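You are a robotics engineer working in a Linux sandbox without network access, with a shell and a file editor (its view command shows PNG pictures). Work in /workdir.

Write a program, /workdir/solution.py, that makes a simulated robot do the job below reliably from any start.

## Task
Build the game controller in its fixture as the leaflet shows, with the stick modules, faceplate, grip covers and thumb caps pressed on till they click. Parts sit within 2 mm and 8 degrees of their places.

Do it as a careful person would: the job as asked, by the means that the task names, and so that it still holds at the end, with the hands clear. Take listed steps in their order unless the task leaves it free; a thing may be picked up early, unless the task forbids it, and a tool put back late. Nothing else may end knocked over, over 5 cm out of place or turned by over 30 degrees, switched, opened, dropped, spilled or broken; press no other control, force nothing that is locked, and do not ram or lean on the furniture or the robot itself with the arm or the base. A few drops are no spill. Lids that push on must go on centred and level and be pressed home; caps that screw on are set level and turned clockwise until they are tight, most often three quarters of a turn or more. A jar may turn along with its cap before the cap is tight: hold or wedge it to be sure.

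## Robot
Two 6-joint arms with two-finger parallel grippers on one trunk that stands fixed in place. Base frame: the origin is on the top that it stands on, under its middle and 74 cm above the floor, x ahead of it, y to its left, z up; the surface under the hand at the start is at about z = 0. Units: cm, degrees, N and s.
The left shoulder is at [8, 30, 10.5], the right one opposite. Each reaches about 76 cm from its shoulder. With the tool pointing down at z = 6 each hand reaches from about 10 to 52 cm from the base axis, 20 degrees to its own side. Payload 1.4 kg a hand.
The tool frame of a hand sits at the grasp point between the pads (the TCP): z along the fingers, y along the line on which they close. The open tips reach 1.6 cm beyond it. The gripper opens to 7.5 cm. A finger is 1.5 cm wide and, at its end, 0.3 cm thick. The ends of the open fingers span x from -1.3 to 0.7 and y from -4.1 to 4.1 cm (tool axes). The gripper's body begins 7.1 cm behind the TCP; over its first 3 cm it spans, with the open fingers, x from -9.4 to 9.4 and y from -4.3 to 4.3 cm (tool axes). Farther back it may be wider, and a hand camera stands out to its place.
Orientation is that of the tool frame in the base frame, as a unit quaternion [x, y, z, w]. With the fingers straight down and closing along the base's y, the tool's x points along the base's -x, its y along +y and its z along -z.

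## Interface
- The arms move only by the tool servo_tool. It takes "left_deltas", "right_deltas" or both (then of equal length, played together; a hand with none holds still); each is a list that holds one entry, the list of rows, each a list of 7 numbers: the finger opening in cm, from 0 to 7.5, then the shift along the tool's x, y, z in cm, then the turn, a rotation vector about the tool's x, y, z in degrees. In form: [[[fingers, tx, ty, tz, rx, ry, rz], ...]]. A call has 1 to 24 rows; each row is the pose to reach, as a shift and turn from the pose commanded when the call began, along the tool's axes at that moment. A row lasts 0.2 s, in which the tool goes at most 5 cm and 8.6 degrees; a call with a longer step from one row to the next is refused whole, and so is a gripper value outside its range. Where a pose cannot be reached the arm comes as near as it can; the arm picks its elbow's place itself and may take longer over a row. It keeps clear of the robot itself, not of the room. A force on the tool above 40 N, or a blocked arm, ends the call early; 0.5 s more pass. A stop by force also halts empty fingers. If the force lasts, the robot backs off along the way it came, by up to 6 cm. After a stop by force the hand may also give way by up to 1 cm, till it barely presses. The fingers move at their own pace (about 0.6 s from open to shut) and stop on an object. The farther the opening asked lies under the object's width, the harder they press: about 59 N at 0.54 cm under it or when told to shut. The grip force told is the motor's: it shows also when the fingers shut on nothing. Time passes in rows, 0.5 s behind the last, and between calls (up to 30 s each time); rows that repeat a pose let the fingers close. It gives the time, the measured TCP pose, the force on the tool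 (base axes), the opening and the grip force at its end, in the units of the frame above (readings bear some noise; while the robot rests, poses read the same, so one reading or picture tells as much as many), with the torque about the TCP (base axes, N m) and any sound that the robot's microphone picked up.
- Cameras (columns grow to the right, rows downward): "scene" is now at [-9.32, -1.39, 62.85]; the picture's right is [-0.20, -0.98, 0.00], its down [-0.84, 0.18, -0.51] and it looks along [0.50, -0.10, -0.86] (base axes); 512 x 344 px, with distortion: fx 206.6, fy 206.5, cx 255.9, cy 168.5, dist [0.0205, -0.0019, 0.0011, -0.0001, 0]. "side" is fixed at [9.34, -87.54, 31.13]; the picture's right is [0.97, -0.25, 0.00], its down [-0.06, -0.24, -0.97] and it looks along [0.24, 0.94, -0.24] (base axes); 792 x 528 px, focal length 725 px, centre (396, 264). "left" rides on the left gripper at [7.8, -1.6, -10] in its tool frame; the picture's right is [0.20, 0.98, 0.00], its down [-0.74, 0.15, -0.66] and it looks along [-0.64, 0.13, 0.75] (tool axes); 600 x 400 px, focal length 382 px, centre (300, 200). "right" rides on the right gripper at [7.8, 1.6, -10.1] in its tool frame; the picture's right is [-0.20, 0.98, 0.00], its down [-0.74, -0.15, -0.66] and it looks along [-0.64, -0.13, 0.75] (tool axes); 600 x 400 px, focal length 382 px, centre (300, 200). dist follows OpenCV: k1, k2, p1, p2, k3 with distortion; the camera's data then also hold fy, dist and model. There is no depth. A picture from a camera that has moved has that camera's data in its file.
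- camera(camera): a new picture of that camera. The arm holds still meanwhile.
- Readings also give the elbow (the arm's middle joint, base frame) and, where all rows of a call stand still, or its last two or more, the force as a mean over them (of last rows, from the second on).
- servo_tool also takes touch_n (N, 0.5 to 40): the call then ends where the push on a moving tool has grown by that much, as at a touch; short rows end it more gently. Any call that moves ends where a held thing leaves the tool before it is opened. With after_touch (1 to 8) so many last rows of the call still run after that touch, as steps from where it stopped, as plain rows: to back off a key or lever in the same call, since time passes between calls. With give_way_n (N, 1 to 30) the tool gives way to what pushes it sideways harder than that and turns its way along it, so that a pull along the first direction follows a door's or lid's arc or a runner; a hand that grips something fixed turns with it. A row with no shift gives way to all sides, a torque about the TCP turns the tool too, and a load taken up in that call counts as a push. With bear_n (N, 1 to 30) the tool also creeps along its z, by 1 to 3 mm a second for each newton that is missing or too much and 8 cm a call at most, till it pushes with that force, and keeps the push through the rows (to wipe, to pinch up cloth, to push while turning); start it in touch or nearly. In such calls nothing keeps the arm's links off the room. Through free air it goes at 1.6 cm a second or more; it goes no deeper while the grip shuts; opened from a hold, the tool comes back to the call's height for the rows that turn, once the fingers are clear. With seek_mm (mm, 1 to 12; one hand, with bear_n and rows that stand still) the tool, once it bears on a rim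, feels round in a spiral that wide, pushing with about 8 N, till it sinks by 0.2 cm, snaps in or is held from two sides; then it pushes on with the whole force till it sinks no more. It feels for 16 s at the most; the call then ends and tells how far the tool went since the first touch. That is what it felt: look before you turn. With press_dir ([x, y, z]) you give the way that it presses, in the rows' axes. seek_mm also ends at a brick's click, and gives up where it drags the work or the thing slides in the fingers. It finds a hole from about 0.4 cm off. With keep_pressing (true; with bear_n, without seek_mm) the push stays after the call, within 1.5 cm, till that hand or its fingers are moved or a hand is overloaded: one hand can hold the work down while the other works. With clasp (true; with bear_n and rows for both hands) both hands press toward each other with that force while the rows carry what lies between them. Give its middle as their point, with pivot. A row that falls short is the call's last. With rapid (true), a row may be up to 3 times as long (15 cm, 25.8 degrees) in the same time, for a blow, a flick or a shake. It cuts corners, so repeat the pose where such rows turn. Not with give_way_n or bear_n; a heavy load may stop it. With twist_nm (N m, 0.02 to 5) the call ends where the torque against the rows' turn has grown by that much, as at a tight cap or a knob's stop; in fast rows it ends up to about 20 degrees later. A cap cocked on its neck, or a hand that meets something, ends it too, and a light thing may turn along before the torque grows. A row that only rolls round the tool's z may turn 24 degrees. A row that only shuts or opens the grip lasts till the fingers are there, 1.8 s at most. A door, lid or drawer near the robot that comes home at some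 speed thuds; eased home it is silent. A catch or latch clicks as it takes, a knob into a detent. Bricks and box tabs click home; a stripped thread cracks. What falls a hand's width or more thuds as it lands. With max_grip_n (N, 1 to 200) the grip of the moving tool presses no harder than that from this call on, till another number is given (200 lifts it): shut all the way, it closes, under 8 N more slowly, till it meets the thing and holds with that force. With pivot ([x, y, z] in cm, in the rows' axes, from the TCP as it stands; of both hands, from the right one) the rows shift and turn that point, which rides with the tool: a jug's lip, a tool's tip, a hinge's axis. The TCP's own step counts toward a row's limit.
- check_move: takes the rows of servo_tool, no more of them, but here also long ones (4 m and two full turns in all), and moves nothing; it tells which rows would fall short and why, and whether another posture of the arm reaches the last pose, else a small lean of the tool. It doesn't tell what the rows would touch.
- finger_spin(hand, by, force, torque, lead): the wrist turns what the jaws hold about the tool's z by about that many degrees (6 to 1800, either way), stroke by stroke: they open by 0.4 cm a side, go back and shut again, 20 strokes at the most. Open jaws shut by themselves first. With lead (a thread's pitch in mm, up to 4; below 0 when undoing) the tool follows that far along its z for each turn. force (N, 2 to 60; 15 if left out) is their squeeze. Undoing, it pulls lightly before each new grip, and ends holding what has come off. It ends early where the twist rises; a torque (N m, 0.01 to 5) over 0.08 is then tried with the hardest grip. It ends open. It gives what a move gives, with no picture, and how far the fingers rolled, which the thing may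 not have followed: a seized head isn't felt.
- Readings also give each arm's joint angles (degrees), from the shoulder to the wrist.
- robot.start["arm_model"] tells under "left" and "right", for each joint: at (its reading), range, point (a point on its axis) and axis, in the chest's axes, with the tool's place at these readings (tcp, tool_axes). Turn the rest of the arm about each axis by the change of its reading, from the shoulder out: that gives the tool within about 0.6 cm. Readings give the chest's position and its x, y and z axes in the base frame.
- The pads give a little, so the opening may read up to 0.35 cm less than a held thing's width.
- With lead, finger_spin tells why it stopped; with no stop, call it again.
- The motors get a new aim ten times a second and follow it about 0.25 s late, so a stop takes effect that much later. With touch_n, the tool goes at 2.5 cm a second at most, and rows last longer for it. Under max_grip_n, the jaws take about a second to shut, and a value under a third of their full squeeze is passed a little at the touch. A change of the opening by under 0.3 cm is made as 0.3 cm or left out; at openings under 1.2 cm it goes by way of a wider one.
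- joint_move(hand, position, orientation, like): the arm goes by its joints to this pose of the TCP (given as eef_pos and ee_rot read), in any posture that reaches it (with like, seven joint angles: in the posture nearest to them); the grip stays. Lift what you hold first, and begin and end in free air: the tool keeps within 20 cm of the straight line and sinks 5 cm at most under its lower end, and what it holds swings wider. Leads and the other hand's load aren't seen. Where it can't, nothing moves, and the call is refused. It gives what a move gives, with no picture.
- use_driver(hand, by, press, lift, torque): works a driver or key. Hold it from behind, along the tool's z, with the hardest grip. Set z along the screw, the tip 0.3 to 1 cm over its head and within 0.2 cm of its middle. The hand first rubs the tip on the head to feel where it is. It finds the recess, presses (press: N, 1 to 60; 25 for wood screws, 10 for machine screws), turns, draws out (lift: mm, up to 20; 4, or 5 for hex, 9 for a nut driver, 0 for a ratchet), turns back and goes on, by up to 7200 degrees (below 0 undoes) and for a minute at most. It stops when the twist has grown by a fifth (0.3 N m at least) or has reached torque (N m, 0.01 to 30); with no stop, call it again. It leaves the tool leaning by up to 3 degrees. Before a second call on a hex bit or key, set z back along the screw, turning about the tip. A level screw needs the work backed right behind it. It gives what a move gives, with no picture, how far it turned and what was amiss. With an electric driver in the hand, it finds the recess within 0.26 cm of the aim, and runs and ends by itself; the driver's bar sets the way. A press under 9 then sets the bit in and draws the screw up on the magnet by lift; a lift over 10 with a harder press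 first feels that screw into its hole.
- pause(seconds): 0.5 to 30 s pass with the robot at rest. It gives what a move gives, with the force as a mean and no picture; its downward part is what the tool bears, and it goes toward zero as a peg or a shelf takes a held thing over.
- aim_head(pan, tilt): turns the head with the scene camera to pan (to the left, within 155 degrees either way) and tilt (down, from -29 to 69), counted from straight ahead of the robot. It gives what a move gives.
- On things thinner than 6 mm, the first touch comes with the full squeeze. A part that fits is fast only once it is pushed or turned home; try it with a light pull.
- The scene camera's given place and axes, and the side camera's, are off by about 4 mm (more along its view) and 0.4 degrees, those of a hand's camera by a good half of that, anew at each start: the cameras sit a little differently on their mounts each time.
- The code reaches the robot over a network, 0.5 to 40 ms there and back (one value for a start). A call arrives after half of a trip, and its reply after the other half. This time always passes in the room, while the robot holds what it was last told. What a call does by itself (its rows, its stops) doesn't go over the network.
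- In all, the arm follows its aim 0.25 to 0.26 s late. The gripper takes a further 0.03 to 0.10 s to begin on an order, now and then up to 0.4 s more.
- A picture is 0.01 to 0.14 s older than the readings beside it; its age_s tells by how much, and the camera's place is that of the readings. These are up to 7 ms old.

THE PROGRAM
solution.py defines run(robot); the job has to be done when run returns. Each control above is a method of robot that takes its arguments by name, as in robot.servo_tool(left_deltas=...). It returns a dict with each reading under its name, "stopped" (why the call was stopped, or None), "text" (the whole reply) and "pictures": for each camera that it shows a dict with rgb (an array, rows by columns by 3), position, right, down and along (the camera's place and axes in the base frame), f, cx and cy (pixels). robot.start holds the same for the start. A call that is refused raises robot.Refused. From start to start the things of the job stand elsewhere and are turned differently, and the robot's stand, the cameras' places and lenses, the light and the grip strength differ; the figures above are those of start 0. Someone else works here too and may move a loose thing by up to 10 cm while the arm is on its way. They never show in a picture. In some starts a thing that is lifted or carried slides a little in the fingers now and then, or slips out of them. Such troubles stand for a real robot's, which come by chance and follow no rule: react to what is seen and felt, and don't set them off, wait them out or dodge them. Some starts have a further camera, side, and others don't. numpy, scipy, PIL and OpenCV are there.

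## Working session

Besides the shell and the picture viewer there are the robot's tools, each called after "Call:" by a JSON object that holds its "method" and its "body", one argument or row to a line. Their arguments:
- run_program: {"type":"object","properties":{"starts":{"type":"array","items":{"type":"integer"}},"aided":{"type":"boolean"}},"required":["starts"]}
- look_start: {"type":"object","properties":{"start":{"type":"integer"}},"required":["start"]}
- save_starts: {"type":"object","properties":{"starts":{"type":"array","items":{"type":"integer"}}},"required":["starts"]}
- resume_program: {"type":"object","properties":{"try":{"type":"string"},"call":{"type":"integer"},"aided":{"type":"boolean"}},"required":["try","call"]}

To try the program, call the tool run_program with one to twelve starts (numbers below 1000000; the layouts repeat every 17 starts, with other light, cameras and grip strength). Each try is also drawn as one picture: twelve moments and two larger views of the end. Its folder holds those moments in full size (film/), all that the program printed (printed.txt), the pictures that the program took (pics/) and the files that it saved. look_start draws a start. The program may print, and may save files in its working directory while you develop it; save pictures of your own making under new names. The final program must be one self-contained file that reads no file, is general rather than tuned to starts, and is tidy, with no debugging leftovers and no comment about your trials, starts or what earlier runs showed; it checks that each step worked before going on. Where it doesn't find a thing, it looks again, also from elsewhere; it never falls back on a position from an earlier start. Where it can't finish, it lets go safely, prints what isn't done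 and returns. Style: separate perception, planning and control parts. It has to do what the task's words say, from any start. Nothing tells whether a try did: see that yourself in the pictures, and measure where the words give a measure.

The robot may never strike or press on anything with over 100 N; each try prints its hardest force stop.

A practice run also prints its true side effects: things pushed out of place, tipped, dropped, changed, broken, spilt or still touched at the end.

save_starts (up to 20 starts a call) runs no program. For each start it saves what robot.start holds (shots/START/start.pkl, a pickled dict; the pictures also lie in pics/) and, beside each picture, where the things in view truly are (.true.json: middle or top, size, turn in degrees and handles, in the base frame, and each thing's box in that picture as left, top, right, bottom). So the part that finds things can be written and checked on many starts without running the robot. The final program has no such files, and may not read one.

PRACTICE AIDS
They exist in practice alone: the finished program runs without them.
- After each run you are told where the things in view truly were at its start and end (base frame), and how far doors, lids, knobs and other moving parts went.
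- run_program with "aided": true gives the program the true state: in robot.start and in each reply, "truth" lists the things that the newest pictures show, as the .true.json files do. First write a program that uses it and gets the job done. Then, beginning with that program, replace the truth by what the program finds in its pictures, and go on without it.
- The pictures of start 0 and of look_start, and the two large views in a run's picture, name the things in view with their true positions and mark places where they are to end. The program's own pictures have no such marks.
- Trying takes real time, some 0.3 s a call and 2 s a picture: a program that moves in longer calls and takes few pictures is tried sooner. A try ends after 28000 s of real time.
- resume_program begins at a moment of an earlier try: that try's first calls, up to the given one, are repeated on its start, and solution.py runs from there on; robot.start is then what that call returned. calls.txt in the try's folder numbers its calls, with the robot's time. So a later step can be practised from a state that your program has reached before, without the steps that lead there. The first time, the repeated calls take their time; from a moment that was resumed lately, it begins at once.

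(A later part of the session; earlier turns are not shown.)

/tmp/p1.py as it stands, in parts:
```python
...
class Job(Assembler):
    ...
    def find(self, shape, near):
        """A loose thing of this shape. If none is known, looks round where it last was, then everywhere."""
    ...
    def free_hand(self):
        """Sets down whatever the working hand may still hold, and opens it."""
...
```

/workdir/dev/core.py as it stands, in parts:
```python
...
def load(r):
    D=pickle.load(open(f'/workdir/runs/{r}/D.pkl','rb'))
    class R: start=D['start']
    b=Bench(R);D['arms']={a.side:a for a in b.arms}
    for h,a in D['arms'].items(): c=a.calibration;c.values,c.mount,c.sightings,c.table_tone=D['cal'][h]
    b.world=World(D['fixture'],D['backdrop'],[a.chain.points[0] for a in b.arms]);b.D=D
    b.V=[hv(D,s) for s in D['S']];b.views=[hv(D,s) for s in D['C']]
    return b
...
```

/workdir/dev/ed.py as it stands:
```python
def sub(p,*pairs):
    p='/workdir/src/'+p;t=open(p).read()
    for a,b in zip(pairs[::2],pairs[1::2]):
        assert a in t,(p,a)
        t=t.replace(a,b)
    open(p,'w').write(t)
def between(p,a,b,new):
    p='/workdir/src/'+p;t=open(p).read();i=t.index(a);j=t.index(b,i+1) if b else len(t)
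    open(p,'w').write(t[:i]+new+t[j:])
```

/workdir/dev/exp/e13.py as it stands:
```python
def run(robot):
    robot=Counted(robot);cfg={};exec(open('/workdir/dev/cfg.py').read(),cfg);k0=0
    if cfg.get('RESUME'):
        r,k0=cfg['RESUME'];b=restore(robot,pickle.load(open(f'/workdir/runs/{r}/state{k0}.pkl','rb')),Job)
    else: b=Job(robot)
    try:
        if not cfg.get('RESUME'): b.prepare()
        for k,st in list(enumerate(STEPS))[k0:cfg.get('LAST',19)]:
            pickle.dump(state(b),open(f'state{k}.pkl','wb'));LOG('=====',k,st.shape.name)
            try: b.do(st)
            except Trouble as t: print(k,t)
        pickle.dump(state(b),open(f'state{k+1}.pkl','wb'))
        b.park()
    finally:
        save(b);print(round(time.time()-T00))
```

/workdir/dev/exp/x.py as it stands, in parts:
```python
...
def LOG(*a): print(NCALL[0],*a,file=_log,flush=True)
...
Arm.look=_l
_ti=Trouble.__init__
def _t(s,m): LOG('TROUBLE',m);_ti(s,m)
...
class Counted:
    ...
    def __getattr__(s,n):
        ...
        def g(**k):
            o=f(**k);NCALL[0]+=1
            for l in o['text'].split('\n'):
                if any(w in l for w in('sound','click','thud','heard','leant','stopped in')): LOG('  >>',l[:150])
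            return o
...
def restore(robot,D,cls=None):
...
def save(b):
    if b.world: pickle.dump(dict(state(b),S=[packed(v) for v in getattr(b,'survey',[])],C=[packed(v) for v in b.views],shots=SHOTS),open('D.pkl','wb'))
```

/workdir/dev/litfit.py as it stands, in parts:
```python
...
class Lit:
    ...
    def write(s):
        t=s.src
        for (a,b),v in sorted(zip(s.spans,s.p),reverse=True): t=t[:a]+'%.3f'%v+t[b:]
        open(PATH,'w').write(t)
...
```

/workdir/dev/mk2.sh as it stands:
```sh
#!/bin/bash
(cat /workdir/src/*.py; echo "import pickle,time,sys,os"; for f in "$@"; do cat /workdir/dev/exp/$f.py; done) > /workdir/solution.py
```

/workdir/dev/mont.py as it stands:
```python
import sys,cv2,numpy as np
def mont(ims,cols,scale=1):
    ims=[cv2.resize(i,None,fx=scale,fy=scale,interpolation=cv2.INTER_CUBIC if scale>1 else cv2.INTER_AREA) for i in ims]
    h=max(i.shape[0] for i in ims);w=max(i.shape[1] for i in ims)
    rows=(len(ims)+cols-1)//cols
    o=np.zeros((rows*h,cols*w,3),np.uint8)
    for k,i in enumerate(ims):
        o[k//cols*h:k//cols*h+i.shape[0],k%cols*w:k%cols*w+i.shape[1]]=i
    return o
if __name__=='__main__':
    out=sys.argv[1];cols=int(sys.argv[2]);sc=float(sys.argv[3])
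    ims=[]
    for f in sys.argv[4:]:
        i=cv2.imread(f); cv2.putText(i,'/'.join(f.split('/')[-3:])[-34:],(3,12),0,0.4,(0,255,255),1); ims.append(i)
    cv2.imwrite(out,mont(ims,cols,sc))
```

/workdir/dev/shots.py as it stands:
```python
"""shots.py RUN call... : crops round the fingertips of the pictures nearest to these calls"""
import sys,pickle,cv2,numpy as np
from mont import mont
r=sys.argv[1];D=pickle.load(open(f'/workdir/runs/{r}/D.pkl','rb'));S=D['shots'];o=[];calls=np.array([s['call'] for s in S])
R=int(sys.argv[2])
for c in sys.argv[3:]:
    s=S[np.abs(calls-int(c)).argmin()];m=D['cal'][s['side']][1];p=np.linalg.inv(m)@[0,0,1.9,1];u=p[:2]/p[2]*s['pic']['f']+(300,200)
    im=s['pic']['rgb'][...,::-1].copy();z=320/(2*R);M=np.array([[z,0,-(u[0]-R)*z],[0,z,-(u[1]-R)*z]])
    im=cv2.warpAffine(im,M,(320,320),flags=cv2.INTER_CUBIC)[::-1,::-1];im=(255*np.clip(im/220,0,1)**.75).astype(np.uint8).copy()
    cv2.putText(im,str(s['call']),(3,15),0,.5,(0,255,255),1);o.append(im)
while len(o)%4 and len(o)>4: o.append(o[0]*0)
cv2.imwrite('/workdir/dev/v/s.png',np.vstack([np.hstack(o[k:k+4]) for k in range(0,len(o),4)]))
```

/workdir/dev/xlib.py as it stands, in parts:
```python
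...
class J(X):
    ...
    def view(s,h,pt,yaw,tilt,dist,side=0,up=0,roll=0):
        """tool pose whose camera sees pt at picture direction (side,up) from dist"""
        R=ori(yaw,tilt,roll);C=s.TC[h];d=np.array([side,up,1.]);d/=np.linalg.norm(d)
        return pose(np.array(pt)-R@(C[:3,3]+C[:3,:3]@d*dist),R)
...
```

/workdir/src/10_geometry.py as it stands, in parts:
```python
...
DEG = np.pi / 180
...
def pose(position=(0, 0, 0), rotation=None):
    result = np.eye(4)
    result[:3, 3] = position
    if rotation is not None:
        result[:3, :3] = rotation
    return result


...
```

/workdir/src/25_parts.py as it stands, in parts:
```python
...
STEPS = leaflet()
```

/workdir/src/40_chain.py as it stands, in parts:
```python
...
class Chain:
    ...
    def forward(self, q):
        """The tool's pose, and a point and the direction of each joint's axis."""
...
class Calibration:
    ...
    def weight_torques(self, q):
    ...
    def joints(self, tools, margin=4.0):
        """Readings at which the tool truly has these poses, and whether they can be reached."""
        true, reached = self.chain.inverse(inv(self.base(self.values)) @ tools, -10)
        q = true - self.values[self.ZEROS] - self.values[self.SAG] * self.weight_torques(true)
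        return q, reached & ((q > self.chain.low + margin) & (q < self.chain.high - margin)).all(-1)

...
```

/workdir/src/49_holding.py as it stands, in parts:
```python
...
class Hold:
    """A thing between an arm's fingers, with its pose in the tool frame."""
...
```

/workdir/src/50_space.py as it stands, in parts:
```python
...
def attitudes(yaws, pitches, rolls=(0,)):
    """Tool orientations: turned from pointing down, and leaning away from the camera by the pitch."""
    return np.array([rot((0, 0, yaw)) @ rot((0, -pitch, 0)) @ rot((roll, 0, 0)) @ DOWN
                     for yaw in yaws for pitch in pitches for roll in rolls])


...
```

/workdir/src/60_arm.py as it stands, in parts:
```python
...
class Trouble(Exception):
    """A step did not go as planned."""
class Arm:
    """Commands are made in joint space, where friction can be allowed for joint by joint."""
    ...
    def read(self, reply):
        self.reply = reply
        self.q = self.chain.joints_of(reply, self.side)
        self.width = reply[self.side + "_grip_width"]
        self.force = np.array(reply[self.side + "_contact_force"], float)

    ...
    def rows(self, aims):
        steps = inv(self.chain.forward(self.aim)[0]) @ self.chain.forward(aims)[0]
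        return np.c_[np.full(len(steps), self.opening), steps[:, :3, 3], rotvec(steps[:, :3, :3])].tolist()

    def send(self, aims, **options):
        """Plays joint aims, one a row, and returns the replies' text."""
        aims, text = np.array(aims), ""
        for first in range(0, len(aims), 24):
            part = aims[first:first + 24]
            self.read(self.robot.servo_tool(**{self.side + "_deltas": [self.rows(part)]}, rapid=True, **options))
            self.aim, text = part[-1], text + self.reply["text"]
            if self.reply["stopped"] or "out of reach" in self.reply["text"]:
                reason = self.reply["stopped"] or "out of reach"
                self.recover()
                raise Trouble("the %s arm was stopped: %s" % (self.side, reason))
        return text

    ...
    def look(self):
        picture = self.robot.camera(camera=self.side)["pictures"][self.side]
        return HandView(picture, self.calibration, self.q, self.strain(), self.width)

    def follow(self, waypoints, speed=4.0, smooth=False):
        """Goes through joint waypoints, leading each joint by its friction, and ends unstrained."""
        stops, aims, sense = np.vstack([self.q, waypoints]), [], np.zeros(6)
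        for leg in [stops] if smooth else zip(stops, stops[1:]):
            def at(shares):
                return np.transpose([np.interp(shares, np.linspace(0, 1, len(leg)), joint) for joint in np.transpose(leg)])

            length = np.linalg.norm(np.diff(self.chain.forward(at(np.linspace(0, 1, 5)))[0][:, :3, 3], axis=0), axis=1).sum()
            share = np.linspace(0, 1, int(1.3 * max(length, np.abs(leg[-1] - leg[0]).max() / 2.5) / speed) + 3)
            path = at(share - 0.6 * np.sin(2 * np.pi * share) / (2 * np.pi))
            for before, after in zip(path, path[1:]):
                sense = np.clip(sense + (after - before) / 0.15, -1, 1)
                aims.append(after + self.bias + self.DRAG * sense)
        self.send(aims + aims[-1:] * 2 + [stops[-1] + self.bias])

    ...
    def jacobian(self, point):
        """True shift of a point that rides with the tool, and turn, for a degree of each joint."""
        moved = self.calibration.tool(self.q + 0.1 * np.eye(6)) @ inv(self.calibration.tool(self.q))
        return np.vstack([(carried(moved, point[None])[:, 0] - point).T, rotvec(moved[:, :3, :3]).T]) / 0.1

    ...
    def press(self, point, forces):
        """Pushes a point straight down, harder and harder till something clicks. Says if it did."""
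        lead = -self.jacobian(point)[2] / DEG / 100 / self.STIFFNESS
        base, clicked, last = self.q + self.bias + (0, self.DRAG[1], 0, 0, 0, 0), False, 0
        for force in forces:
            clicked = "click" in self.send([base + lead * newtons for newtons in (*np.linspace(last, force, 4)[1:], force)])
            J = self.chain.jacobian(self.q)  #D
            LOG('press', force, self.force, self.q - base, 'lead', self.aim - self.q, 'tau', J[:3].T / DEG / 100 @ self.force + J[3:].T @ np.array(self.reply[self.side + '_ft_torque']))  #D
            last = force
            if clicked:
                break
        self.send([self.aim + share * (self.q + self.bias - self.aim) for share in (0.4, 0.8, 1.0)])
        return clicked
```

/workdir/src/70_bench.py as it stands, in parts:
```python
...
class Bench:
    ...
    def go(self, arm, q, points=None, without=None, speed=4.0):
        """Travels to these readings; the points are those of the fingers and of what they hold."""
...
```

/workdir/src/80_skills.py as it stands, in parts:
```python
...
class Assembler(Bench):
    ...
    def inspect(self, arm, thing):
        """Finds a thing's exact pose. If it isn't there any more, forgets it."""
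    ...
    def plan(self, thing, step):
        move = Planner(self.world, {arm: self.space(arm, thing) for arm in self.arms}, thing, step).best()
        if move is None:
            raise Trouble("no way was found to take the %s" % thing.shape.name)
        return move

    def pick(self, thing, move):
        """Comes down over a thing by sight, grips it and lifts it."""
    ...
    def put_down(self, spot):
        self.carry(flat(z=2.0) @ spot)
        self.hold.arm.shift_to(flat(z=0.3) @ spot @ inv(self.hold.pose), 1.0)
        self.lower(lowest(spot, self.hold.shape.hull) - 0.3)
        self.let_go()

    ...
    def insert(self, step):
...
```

View /workdir/dev/v/s.png

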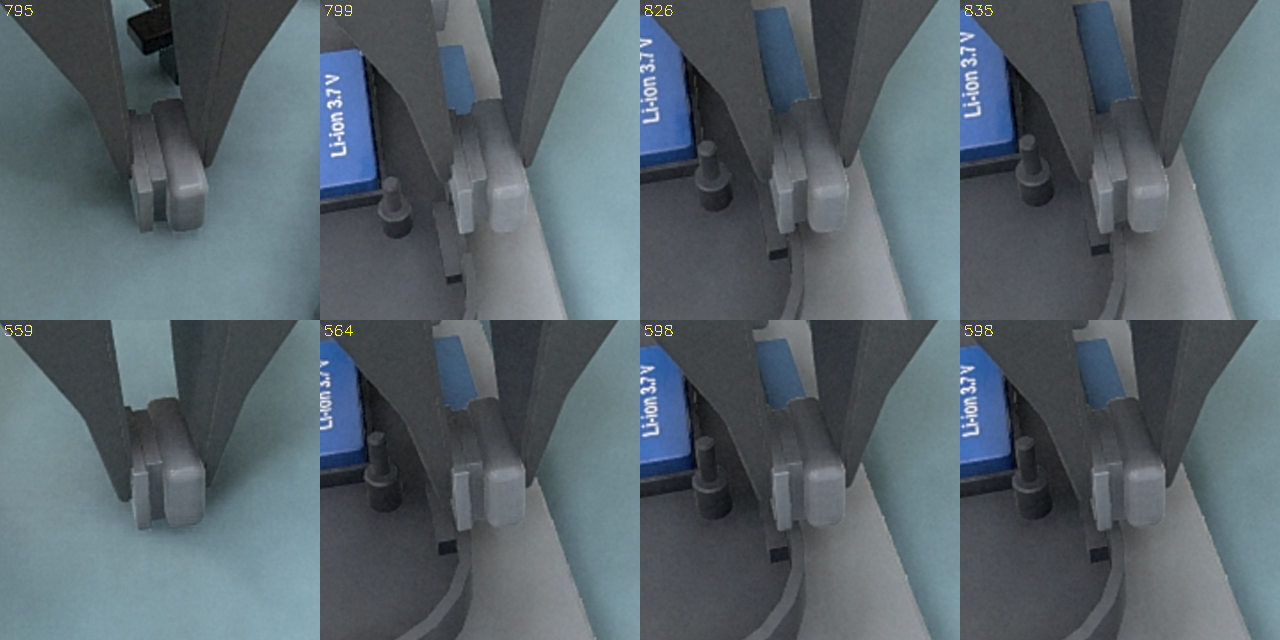

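```bash
cd /workdir; sed -n '/^484 MOVE/,/^501 TROU/p;/^1013 MOVE/,/^1030 TROU/p' runs/019_start23/log.txt | cut -c1-200 | grep -v trim; sed -n '494,500p;1023,1029p' runs/019_start23/calls.txt; grep -v -E ' (trim|track|follow|dip|hold|grip|press) ' runs/019_start23/log.txt | cut -c1-110 | tail -n +76; cat dev/sv.py; ls runs/019_start23 | grep -v fit_ | tr '\n' ' '; ls runs/019_start23/pics | wc -l
```

```text
484 MOVE left 13.7 [8.99 4.42 0.79] [10.03  4.12]
486 follow 0.71 [-0.02 -0.36 -2.49 -0.8   0.02  0.09]
490 follow 0.65 [ 0.2  -0.21 -0.06 -0.4  -0.42 -0.02]
497 grip 2.3 2.42 26.8
498 hold 0.7 [ 0.09  0.04 -0.04  0.07  0.21  0.16]
499   >> stopped in row 6 (left hand): the held thing left the tool; the commanded pose is now the measured one
501 TROUBLE the left arm was stopped: stopped in row 6 (left hand): the held thing left the tool; the commanded pose is now the measured one
1013 MOVE left 5.8 [21.87 28.19  0.77] [14.76 -3.79]
1015 follow 0.71 [-0.04  0.09 -2.17  0.03 -0.4  -0.32]
1018 follow 0.64 [ 0.1  -0.03 -0.01 -0.22 -0.7   0.23]
1025 grip 1.51 1.58 26.9
1026 hold 0.59 [-0.02 -0.02 -0.04 -0.17 -1.13  0.53]
1028   >> stopped in row 13 (left hand): the held thing left the tool; the commanded pose is now the measured one
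1030 TROUBLE the left arm was stopped: stopped in row 13 (left hand): the held thing left the tool; the commanded pose is now the measured one
494 755.3 s servo_tool
495 756.2 s servo_tool
496 757.1 s servo_tool
497 758.4 s servo_tool
498 758.4 s camera
499 760.2 s servo_tool
500 761.5 s servo_tool
1023 1341.2 s servo_tool
1024 1342.1 s servo_tool
1025 1343.4 s servo_tool
1026 1343.5 s camera
1027 1345.2 s servo_tool
1028 1348.4 s servo_tool
1029 1349.7 s servo_tool
1141 SEARCHED None []
1141 TROUBLE the orange stick module was not found
1141 ===== 7 purple stick module
1145 inspect (0.72, array([-0.09,  0.08, -0.  ]), 0.1)
1145 MOVE left 1.1 [17.8  -0.61  0.61] None
1176 LOWERED [-0.03  0.01  0.33  0.41 -0.36 -0.95] 0.28
1178   >> heard: snap
1182 PRESSED False [-0.07  0.02  0.17  0.72 -0.5  -1.49]
1186 CHECK 0.66 [-0.01  0.02  0.15 -0.89 -1.51 -1.64]
1190 inspect (0.91, array([-0.07,  0.03,  0.02]), 0.0)
1190 MOVE left 0.8 [28.11 45.76  0.92] None
1227 LOWERED [-0.02  0.04  0.19  0.73  0.51  0.5 ] 0.3
1230   >> heard: snap
1233 PRESSED False [-0.01  0.03  0.07  1.34  0.97  0.57]
1237 CHECK 0.36 [-0.01  0.01  0.03 -0.46  0.66  3.42]
1242 inspect (0.94, array([ 0.12, -0.03, -0.02]), 0.1)
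1242 MOVE right 9.2 [10.06 -6.82  0.92] None
1295 LOWERED [ 0.17 -0.06  0.52 -0.97  1.18 -0.58] 0.3
1301 PRESSED False [-0.02 -0.05  0.24  2.17 -1.   -2.64]
1305 CHECK 0.54 [-0.01  0.01  0.18  0.12 -1.57 -0.62]
1305 ===== 10 faceplate
1309 inspect (0.91, array([ 0.01, -0.1 ,  0.01]), 0.5)
1309 MOVE right 1.9 [ 40.27 -19.87   1.91] None
1360 LOWERED [ 0.42 -0.2   0.66  0.86 -1.96 -0.05] 0.3
1366 PRESSED False [ 0.52 -0.51  0.7   1.91 -2.22  0.06]
1367 TROUBLE the right arm can't go that way
1368 TROUBLE the right arm can't go that way
1368 ===== 11 yellow face button
1368 TROUBLE the right arm has no free way
1368 TROUBLE the right arm has no free way
1368 TROUBLE the right arm has no free way
1368 TROUBLE the right arm has no free way
1368 TROUBLE the right arm has no free way
1368 inspect None
1368 TROUBLE the yellow face button is not where it was
1369 TROUBLE the right arm can't go that way
1369 ===== 12 green face button
1374 inspect (0.84, array([0.17, 0.01, 0.01]), 0.0)
1374 MOVE left 2.4 [19.77 -4.94  0.84] None
1389 TROUBLE the fixture is not seen where it was
1399 SEARCHED 13 []
1416 SEARCHED 25 []
from core import *
for r in sys.argv[1:]:
    b=load(r);t=time.time();b.world.trays=find_trays(b.V);miss=identify(b.world,b.V,[s.shape for s in STEPS])
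    n=int(r.split('start')[1])%17;tr=json.load(open(f'/workdir/shots/{n}/pics/000_scene.true.json'))['things'];o=[]
    for th in b.world.loose:
        d=[np.hypot(*(np.array(x['centre'][:2])-th.middle[:2])) for x in tr];x=tr[np.argmin(d)];sh=th.shape
        ok=min(d)<1.6 and x['name'].split()[-1]==sh.name.split()[-1] and (sh.name.split()[0] in x['name'])
        dy=wrap(yaw_of(th.at)-90-x['yaw'],360/len(sh.turns))
        good=ok and (abs(dy)<8 or sh.round) and abs(tilt_of(th.at)-x['tilt'])<8
        o.append(f'{th.score:.2f}' if good else f'[{sh.name[:9]} {th.score:.2f} ({th.middle[0]:.0f},{th.middle[1]:.0f})'+(f' dyaw{dy:.0f} tilt{tilt_of(th.at):.0f}' if ok else '')+']')
    print(r,len(b.world.trays),f'{time.time()-t:.0f}s',' '.join(o),'MISSING',[s.name for s in miss])
D.pkl calls.txt film film.png log.txt pics printed.txt solution.py state0.pkl state1.pkl state10.pkl state11.pkl state12.pkl state2.pkl state3.pkl state4.pkl state5.pkl state6.pkl state7.pkl state8.pkl state9.pkl 840
```

```bash
cd /workdir; cat > /tmp/p2.py <<'EOF'
import sys; sys.path.insert(0,'/workdir/dev')
from ed import *
sub('60_arm.py',
'"click" in self.send','"snap" in self.send',
"""            length = np.linalg.norm(np.diff(self.chain.forward(at(np.linspace(0, 1, 5)))[0][:, :3, 3], axis=0), axis=1).sum()
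            share = np.linspace(0, 1, int(1.3 * max(length, np.abs(leg[-1] - leg[0]).max() / 2.5) / speed) + 3)
""","""            tools = self.chain.forward(at(np.linspace(0, 1, 7)))[0]
            length, turning = np.linalg.norm(np.reshape([*map(offset_between, tools, tools[1:])], (-1, 2, 3)), axis=2).sum(0)
            share = np.linspace(0, 1, int(1.3 * max(length, turning / 3.2, np.abs(leg[-1] - leg[0]).max() / 2.5) / speed) + 3)
""",
"""            self.read(self.robot.servo_tool(**{self.side + "_deltas": [self.rows(part)]}, rapid=True, **options))
""","""            try:
                self.read(self.robot.servo_tool(**{self.side + "_deltas": [self.rows(part)]}, rapid=True, **options))
            except self.robot.Refused as refusal:
                raise Trouble("a move of the %s arm was refused: %s" % (self.side, refusal))
""")
t=open('/workdir/dev/exp/x.py').read()
t=t.replace("""if any(w in l for w in('sound','click','thud','heard','leant','stopped in')): LOG('  >>',l[:150])""","""if any(w in l for w in('sound','click','thud','heard','leant','stopped in','reach','short')): LOG('  >>',l[:250])""")
t=t.replace("_ti=Trouble","""SENDS=[];_send=Arm.send
def _s(arm,aims,**k):
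    q0,a0=arm.q.copy(),arm.aim.copy();r=_send(arm,aims,**k);J=arm.chain.jacobian(arm.q)
    SENDS.append(dict(call=NCALL[0],side=arm.side,kind=sys._getframe(1).f_code.co_name,q0=q0,a0=a0,aims=np.array(aims)[-4:],n=len(aims),q1=arm.q.copy(),brk=arm.breakaway.copy(),wt=arm.calibration.weight_torques(arm.q),
        tau=J[:3].T/DEG/100@arm.force+J[3:].T@np.array(arm.reply[arm.side+'_ft_torque'])));return r
Arm.send=_s
HOLDS=[];_hi,_ht=Hold.__init__,Hold.track
def _rec(h,view,world,kind,**k): HOLDS.append(dict(kind=kind,call=view.call,shape=h.shape.name,usual=h.usual.copy(),width=h.width,camera=view.camera,mount=view.mount,loose=[(t.shape.name,t.at) for t in world.loose if t is not h.thing],seated=[(t.shape.name,t.at) for t in world.seated],**k))
def _i(h,arm,thing,grasp,view,world): at=thing.at.copy();_hi(h,arm,thing,grasp,view,world);_rec(h,view,world,'grip',at=at,tools=grasp.tools)
def _k(h,view,world,*a): _rec(h,view,world,'track');return _ht(h,view,world,*a)
Hold.__init__,Hold.track=_i,_k
_ti=Trouble""")
t=t.replace("shots=SHOTS)","shots=SHOTS,sends=SENDS,holds=HOLDS)")
open('/workdir/dev/exp/x.py','w').write(t)
open('/workdir/dev/exp/e14.py','w').write('''def run(robot):
    robot=Counted(robot);b=restore(robot,pickle.load(open('/workdir/runs/019_start20/state0.pkl','rb')),Job)
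    sf=Arm.set_fingers
    def slow(arm,opening,**k):
        if opening==0:
            arm.look()
            for f in (3,12,30):
                sf(arm,0.0,max_grip_n=f);arm.look();print(f,arm.width,arm.reply[arm.side+'_grasp_force'],arm.reply['time_s'])
        else: sf(arm,opening,**k)
    Arm.set_fingers=slow
    try:
        for st in STEPS[17:]:
            thing=b.find(st.shape,None);b.inspect(b.plan(thing,st).arm,thing);move=b.plan(thing,st)
            print(move.grasp.tools[:3,2:].T)
            try:
                b.pick(thing,move);b.hold.arm.look();b.put_down(thing.at)
            except Trouble as t: print(t);b.free_hand()
    finally: save(b)
''')
EOF
python3 /tmp/p2.py; dev/mk2.sh x e14
```

```text
(no output)
```

Call:
{"method": "resume_program", "body": {
  "try": "019_start20",
  "call": 108
}}

```text
start 20: the program ran to its end; ended at 274 s after 54 calls; force stops 0; side effects: none; picture: runs/020_start20/film.png
truly, at the start (base frame, cm): battery pack middle [18.9, 51.5, 0.5], turned -117.0 degrees; main circuit board middle [41.6, 37.2, 1.8], turned -90.0 degrees; rumble motor middle [21.6, 12.8, 0.7], turned 13.0 degrees; shoulder button middle [17.6, 15.8, 0.8], turned 149.0 degrees; rumble motor middle [42.8, 23.5, 0.7], turned 61.0 degrees; shoulder button middle [46.9, 21.1, 0.8], turned -9.0 degrees; yellow face button middle [43.0, 14.9, 0.9], turned -109.0 degrees; red face button middle [5.5, -15.8, 0.9], turned -166.0 degrees; blue face button middle [29.5, -4.6, 1.3], turned 60.0 degrees; green face button middle [49.4, -1.0, 0.9], turned 131.0 degrees; direction pad middle [19.2, 24.9, 1.0], turned -52.0 degrees; centre button middle [25.1, -22.3, 0.8], turned 1.0 degrees; white faceplate middle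 [17.4, -1.3, 1.1], turned -72.0 degrees; orange stick module middle [45.8, 11.2, 1.1], turned -75.0 degrees; orange thumb cap middle [44.2, 4.9, 0.9], turned 82.0 degrees; left grip cover middle [45.2, 52.3, 1.0], turned -3.0 degrees
truly, at the end (base frame, cm): battery pack middle [18.9, 51.5, 0.5], turned -117.0 degrees; main circuit board middle [41.6, 37.2, 1.8], turned -90.0 degrees; rumble motor middle [21.6, 12.8, 0.7], turned 13.0 degrees; shoulder button middle [17.6, 15.8, 0.8], turned 149.0 degrees; rumble motor middle [42.8, 23.5, 0.7], turned 61.0 degrees; shoulder button middle [46.9, 21.1, 0.8], turned -9.0 degrees; yellow face button middle [43.0, 14.9, 0.9], turned -109.0 degrees; red face button middle [5.5, -15.8, 0.9], turned -166.0 degrees; blue face button middle [29.5, -4.6, 1.3], turned 60.0 degrees; green face button middle [49.4, -1.0, 0.9], turned 131.0 degrees; direction pad middle [19.2, 24.9, 1.0], turned -52.0 degrees; centre button middle [25.1, -22.3, 0.8], turned 1.0 degrees; white faceplate middle [17.4, -1.3, 1.1], turned -72.0 degrees; orange stick module middle [45.8, 11.2, 1.1], turned -75.0 degrees; orange thumb cap middle [44.5, 4.7, 0.9], turned 74.0 degrees; left grip cover middle [45.2, 52.3, 1.0], turned -3.0 degrees
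[[-0.    0.17 -0.98]
 [ 0.   -0.25  2.59]]
3 1.32 5.0 231.8
12 1.21 9.0 232.6
30 0.88 29.3 233.4
the fingers missed the orange thumb cap
[[ 0.    0.   -1.  ]
 [ 0.   -0.32  2.61]]
3 1.34 4.2 256.9
12 1.19 8.0 258.2
30 1.58 33.4 259.6
```

```bash
cd /workdir/dev; python3 - <<'EOF'
import pickle
D=pickle.load(open('/workdir/runs/020_start20/D.pkl','rb'));print([s['call'] for s in D['shots']])
EOF
cat /workdir/runs/020_start20/log.txt | grep -v trim | cut -c1-120; python3 - <<'EOF'
import pickle,subprocess
D=pickle.load(open('/workdir/runs/020_start20/D.pkl','rb'));c=[s['call'] for s in D['shots']]
subprocess.run(['python3','shots.py','020_start20','60',*map(str,c[4:8]+c[12:16])],cwd='/workdir/dev')
EOF
```

```text
[110, 112, 114, 117, 122, 124, 126, 128, 132, 134, 136, 139, 146, 148, 150, 152, 153, 155, 157]
112 inspect (0.92, array([0.01, 0.04, 0.01]), 0.0)
114 follow 0.86 [ 0.17  0.08 -2.18  0.03 -0.16 -0.32]
117 follow 0.83 [ 0.09  0.15 -0.3   0.08 -0.1   0.4 ]
128 grip 0.88 1.77 29.3
128 TROUBLE the fingers missed the orange thumb cap
134 inspect (0.83, array([ 0.04,  0.03, -0.  ]), 0.1)
136 follow 0.88 [-0.02  0.16 -2.12 -0.29  0.08  0.41]
139 follow 0.81 [ 0.24  0.12 -0.29 -0.15 -0.29  0.3 ]
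152 grip 1.58 1.77 33.4
153 hold 0.84 [-0.21  0.02  0.37 -0.01 -0.81  0.01]
157 track 0.74 0.75 [-0.01 -0.01  0.   -0.19  0.04  0.  ] [-0.03  0.02  0.04 -0.35  0.65 -0.61]
160 dip 1.46 -0.01
```

View /workdir/dev/v/s.png

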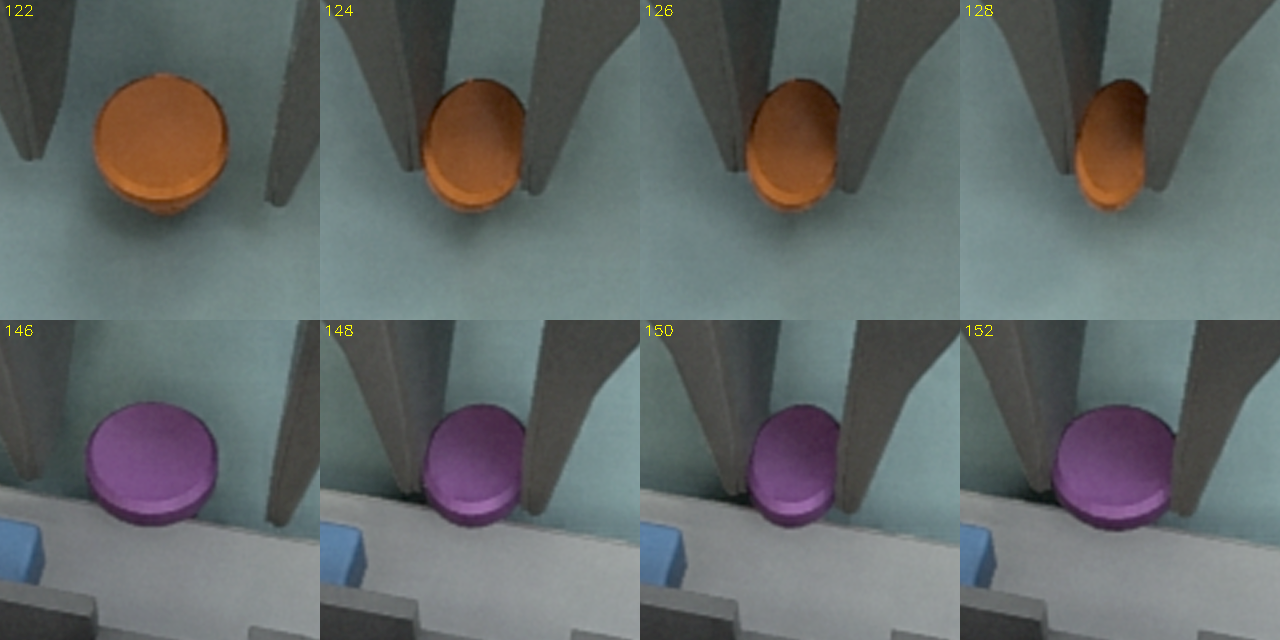

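```bash
cd /workdir; cat > dev/exp/e15.py <<'EOF'
def run(robot):
    robot=Counted(robot);b=restore(robot,pickle.load(open('/workdir/runs/019_start20/state0.pkl','rb')),Job)
    try:
        st=STEPS[17];thing=b.find(st.shape,None);b.inspect(b.plan(thing,st).arm,thing);move=b.plan(thing,st)
        sf=Arm.set_fingers
        def slow(arm,opening,**k):
            if opening==0:
                for w in (1.7,2.4,1.6,2.4,1.5,2.4,1.55):
                    sf(arm,w,max_grip_n=200);arm.send([arm.aim]);print(w,arm.width,arm.reply[arm.side+'_grasp_force'])
                    if w<2: arm.look()
                print(arm.reply['text'])
            else: sf(arm,opening,**k)
        Arm.set_fingers=slow
        b.pick(thing,move);arm=b.hold.arm;arm.look();b.put_down(thing.at)
        # towards the head post
        for x,y in((16,4),(12,4),(10,4),(8,4),(7,3)):
            try:
                T=pose((x,y,4),attitudes([0],[0])[0]);q,ok=arm.calibration.joints(T)
                if x==16: b.go(arm,q)
                else: arm.follow([q])
                s=SENDS[-1];print(x,y,ok,arm.q-q,s['tau']/arm.STIFFNESS+arm.aim-arm.q,[l for l in arm.reply['text'].split('\n') if not l.startswith(('left_','right_','chest','head','time'))])
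            except Trouble as t: print(x,y,t)
    finally: save(b)
EOF
dev/mk2.sh x e15
```

```text
(no output)
```

Call:
{"method": "resume_program", "body": {
  "try": "019_start20",
  "call": 108
}}

```text
start 20: the program crashed; ended at 246 s after 37 calls; force stops 0; side effects: pad thumb left is still touched; picture: runs/021_start20/film.png
truly, at the start (base frame, cm): battery pack middle [18.9, 51.5, 0.5], turned -117.0 degrees; main circuit board middle [41.6, 37.2, 1.8], turned -90.0 degrees; rumble motor middle [21.6, 12.8, 0.7], turned 13.0 degrees; shoulder button middle [17.6, 15.8, 0.8], turned 149.0 degrees; rumble motor middle [42.8, 23.5, 0.7], turned 61.0 degrees; shoulder button middle [46.9, 21.1, 0.8], turned -9.0 degrees; yellow face button middle [43.0, 14.9, 0.9], turned -109.0 degrees; red face button middle [5.5, -15.8, 0.9], turned -166.0 degrees; blue face button middle [29.5, -4.6, 1.3], turned 60.0 degrees; green face button middle [49.4, -1.0, 0.9], turned 131.0 degrees; direction pad middle [19.2, 24.9, 1.0], turned -52.0 degrees; centre button middle [25.1, -22.3, 0.8], turned 1.0 degrees; white faceplate middle [17.4, -1.3, 1.1], turned -72.0 degrees; orange stick module middle [45.8, 11.2, 1.1], turned -75.0 degrees; orange thumb cap middle [44.2, 4.9, 0.9], turned 82.0 degrees; left grip cover middle [45.2, 52.3, 1.0], turned -3.0 degrees
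truly, at the end (base frame, cm): battery pack middle [18.9, 51.5, 0.5], turned -117.0 degrees; main circuit board middle [41.6, 37.2, 1.8], turned -90.0 degrees; rumble motor middle [21.6, 12.8, 0.7], turned 13.0 degrees; shoulder button middle [17.6, 15.8, 0.8], turned 149.0 degrees; rumble motor middle [42.8, 23.5, 0.7], turned 61.0 degrees; shoulder button middle [46.9, 21.1, 0.8], turned -9.0 degrees; yellow face button middle [43.0, 14.9, 0.9], turned -109.0 degrees; blue face button middle [29.5, -4.6, 1.3], turned 60.0 degrees; green face button middle [49.4, -1.0, 0.9], turned 131.0 degrees; direction pad middle [19.2, 24.9, 1.0], turned -52.0 degrees; centre button middle [25.1, -22.3, 0.8], turned 1.0 degrees; white faceplate middle [17.4, -1.3, 1.1], turned -72.0 degrees; orange stick module middle [45.8, 11.2, 1.1], turned -75.0 degrees; orange thumb cap middle [44.1, 4.9, 3.7], turned 80.0 degrees; left grip cover middle [45.2, 52.3, 1.0], turned -3.0 degrees; purple stick module middle [32.9, 55.9, 1.1], turned 174.0 degrees
1.7 1.72 1.1
2.4 2.4 0.1
1.6 1.65 1.6
2.4 2.44 0.1
1.5 1.43 2.7
2.4 2.44 0.1
1.55 1.56 1.6
time_s: 243.8
left_eef_pos: [44.26, 5.05, 2.87]
left_ee_rot: [0.925, 0.367, 0.085, -0.042]
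left_contact_force: [-0.8, 0.7, -0.4]
left_mean force: [-0.63, 0.5, -0.59]
left_ft_torque: [-0.01, 0.01, -0.01]
left_grip_width: 1.56
left_grasp_force: 1.6
left_joint angles: [42.5, 42.7, 0.0, 70.5, 66.9, 100.9, -94.2]
left_elbow: [20.69, 16.5, 29.9]
right_eef_pos: [28.38, -30.0, 16.31]
right_ee_rot: [0.0, 0.999, -0.001, 0.044]
right_contact_force: [-0.5, 0.0, -0.2]
right_mean force: [0.71, -0.05, 0.2]
right_ft_torque: [0.01, -0.01, 0.02]
right_grip_width: 7.46
right_grasp_force: 0.0
right_joint angles: [0.1, -5.1, 0.0, 100.1, 79.8, 90.2, 0.1]
right_elbow: [5.69, -30.0, 36.8]
left joints allow a turn about the tool's z of: [20.0, -220.0]
chest position: [0.0, 0.0, 10.5]
chest axes: [[1.0, 0.0, 0.0], [0.0, 1.0, 0.0], [0.0, 0.0, 1.0]]
head pan, tilt: [-0.1, 52.0]
Traceback (most recent call last):
  File "solution.py", line 2438, in run
    b.pick(thing,move);arm=b.hold.arm;arm.look();b.put_down(thing.at)
                                                 ~~~~~~~~~~^^^^^^^^^^
  File "solution.py", line 2229, in put_down
    self.carry(flat(z=2.0) @ spot)
    ~~~~~~~~~~^^^^^^^^^^^^^^^^^^^^
  File "solution.py", line 2201, in carry
    raise Trouble("the %s can't be brought there as it is held" % hold.shape.name)
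<run_path>.Trouble: the orange thumb cap can't be brought there as it is held
```

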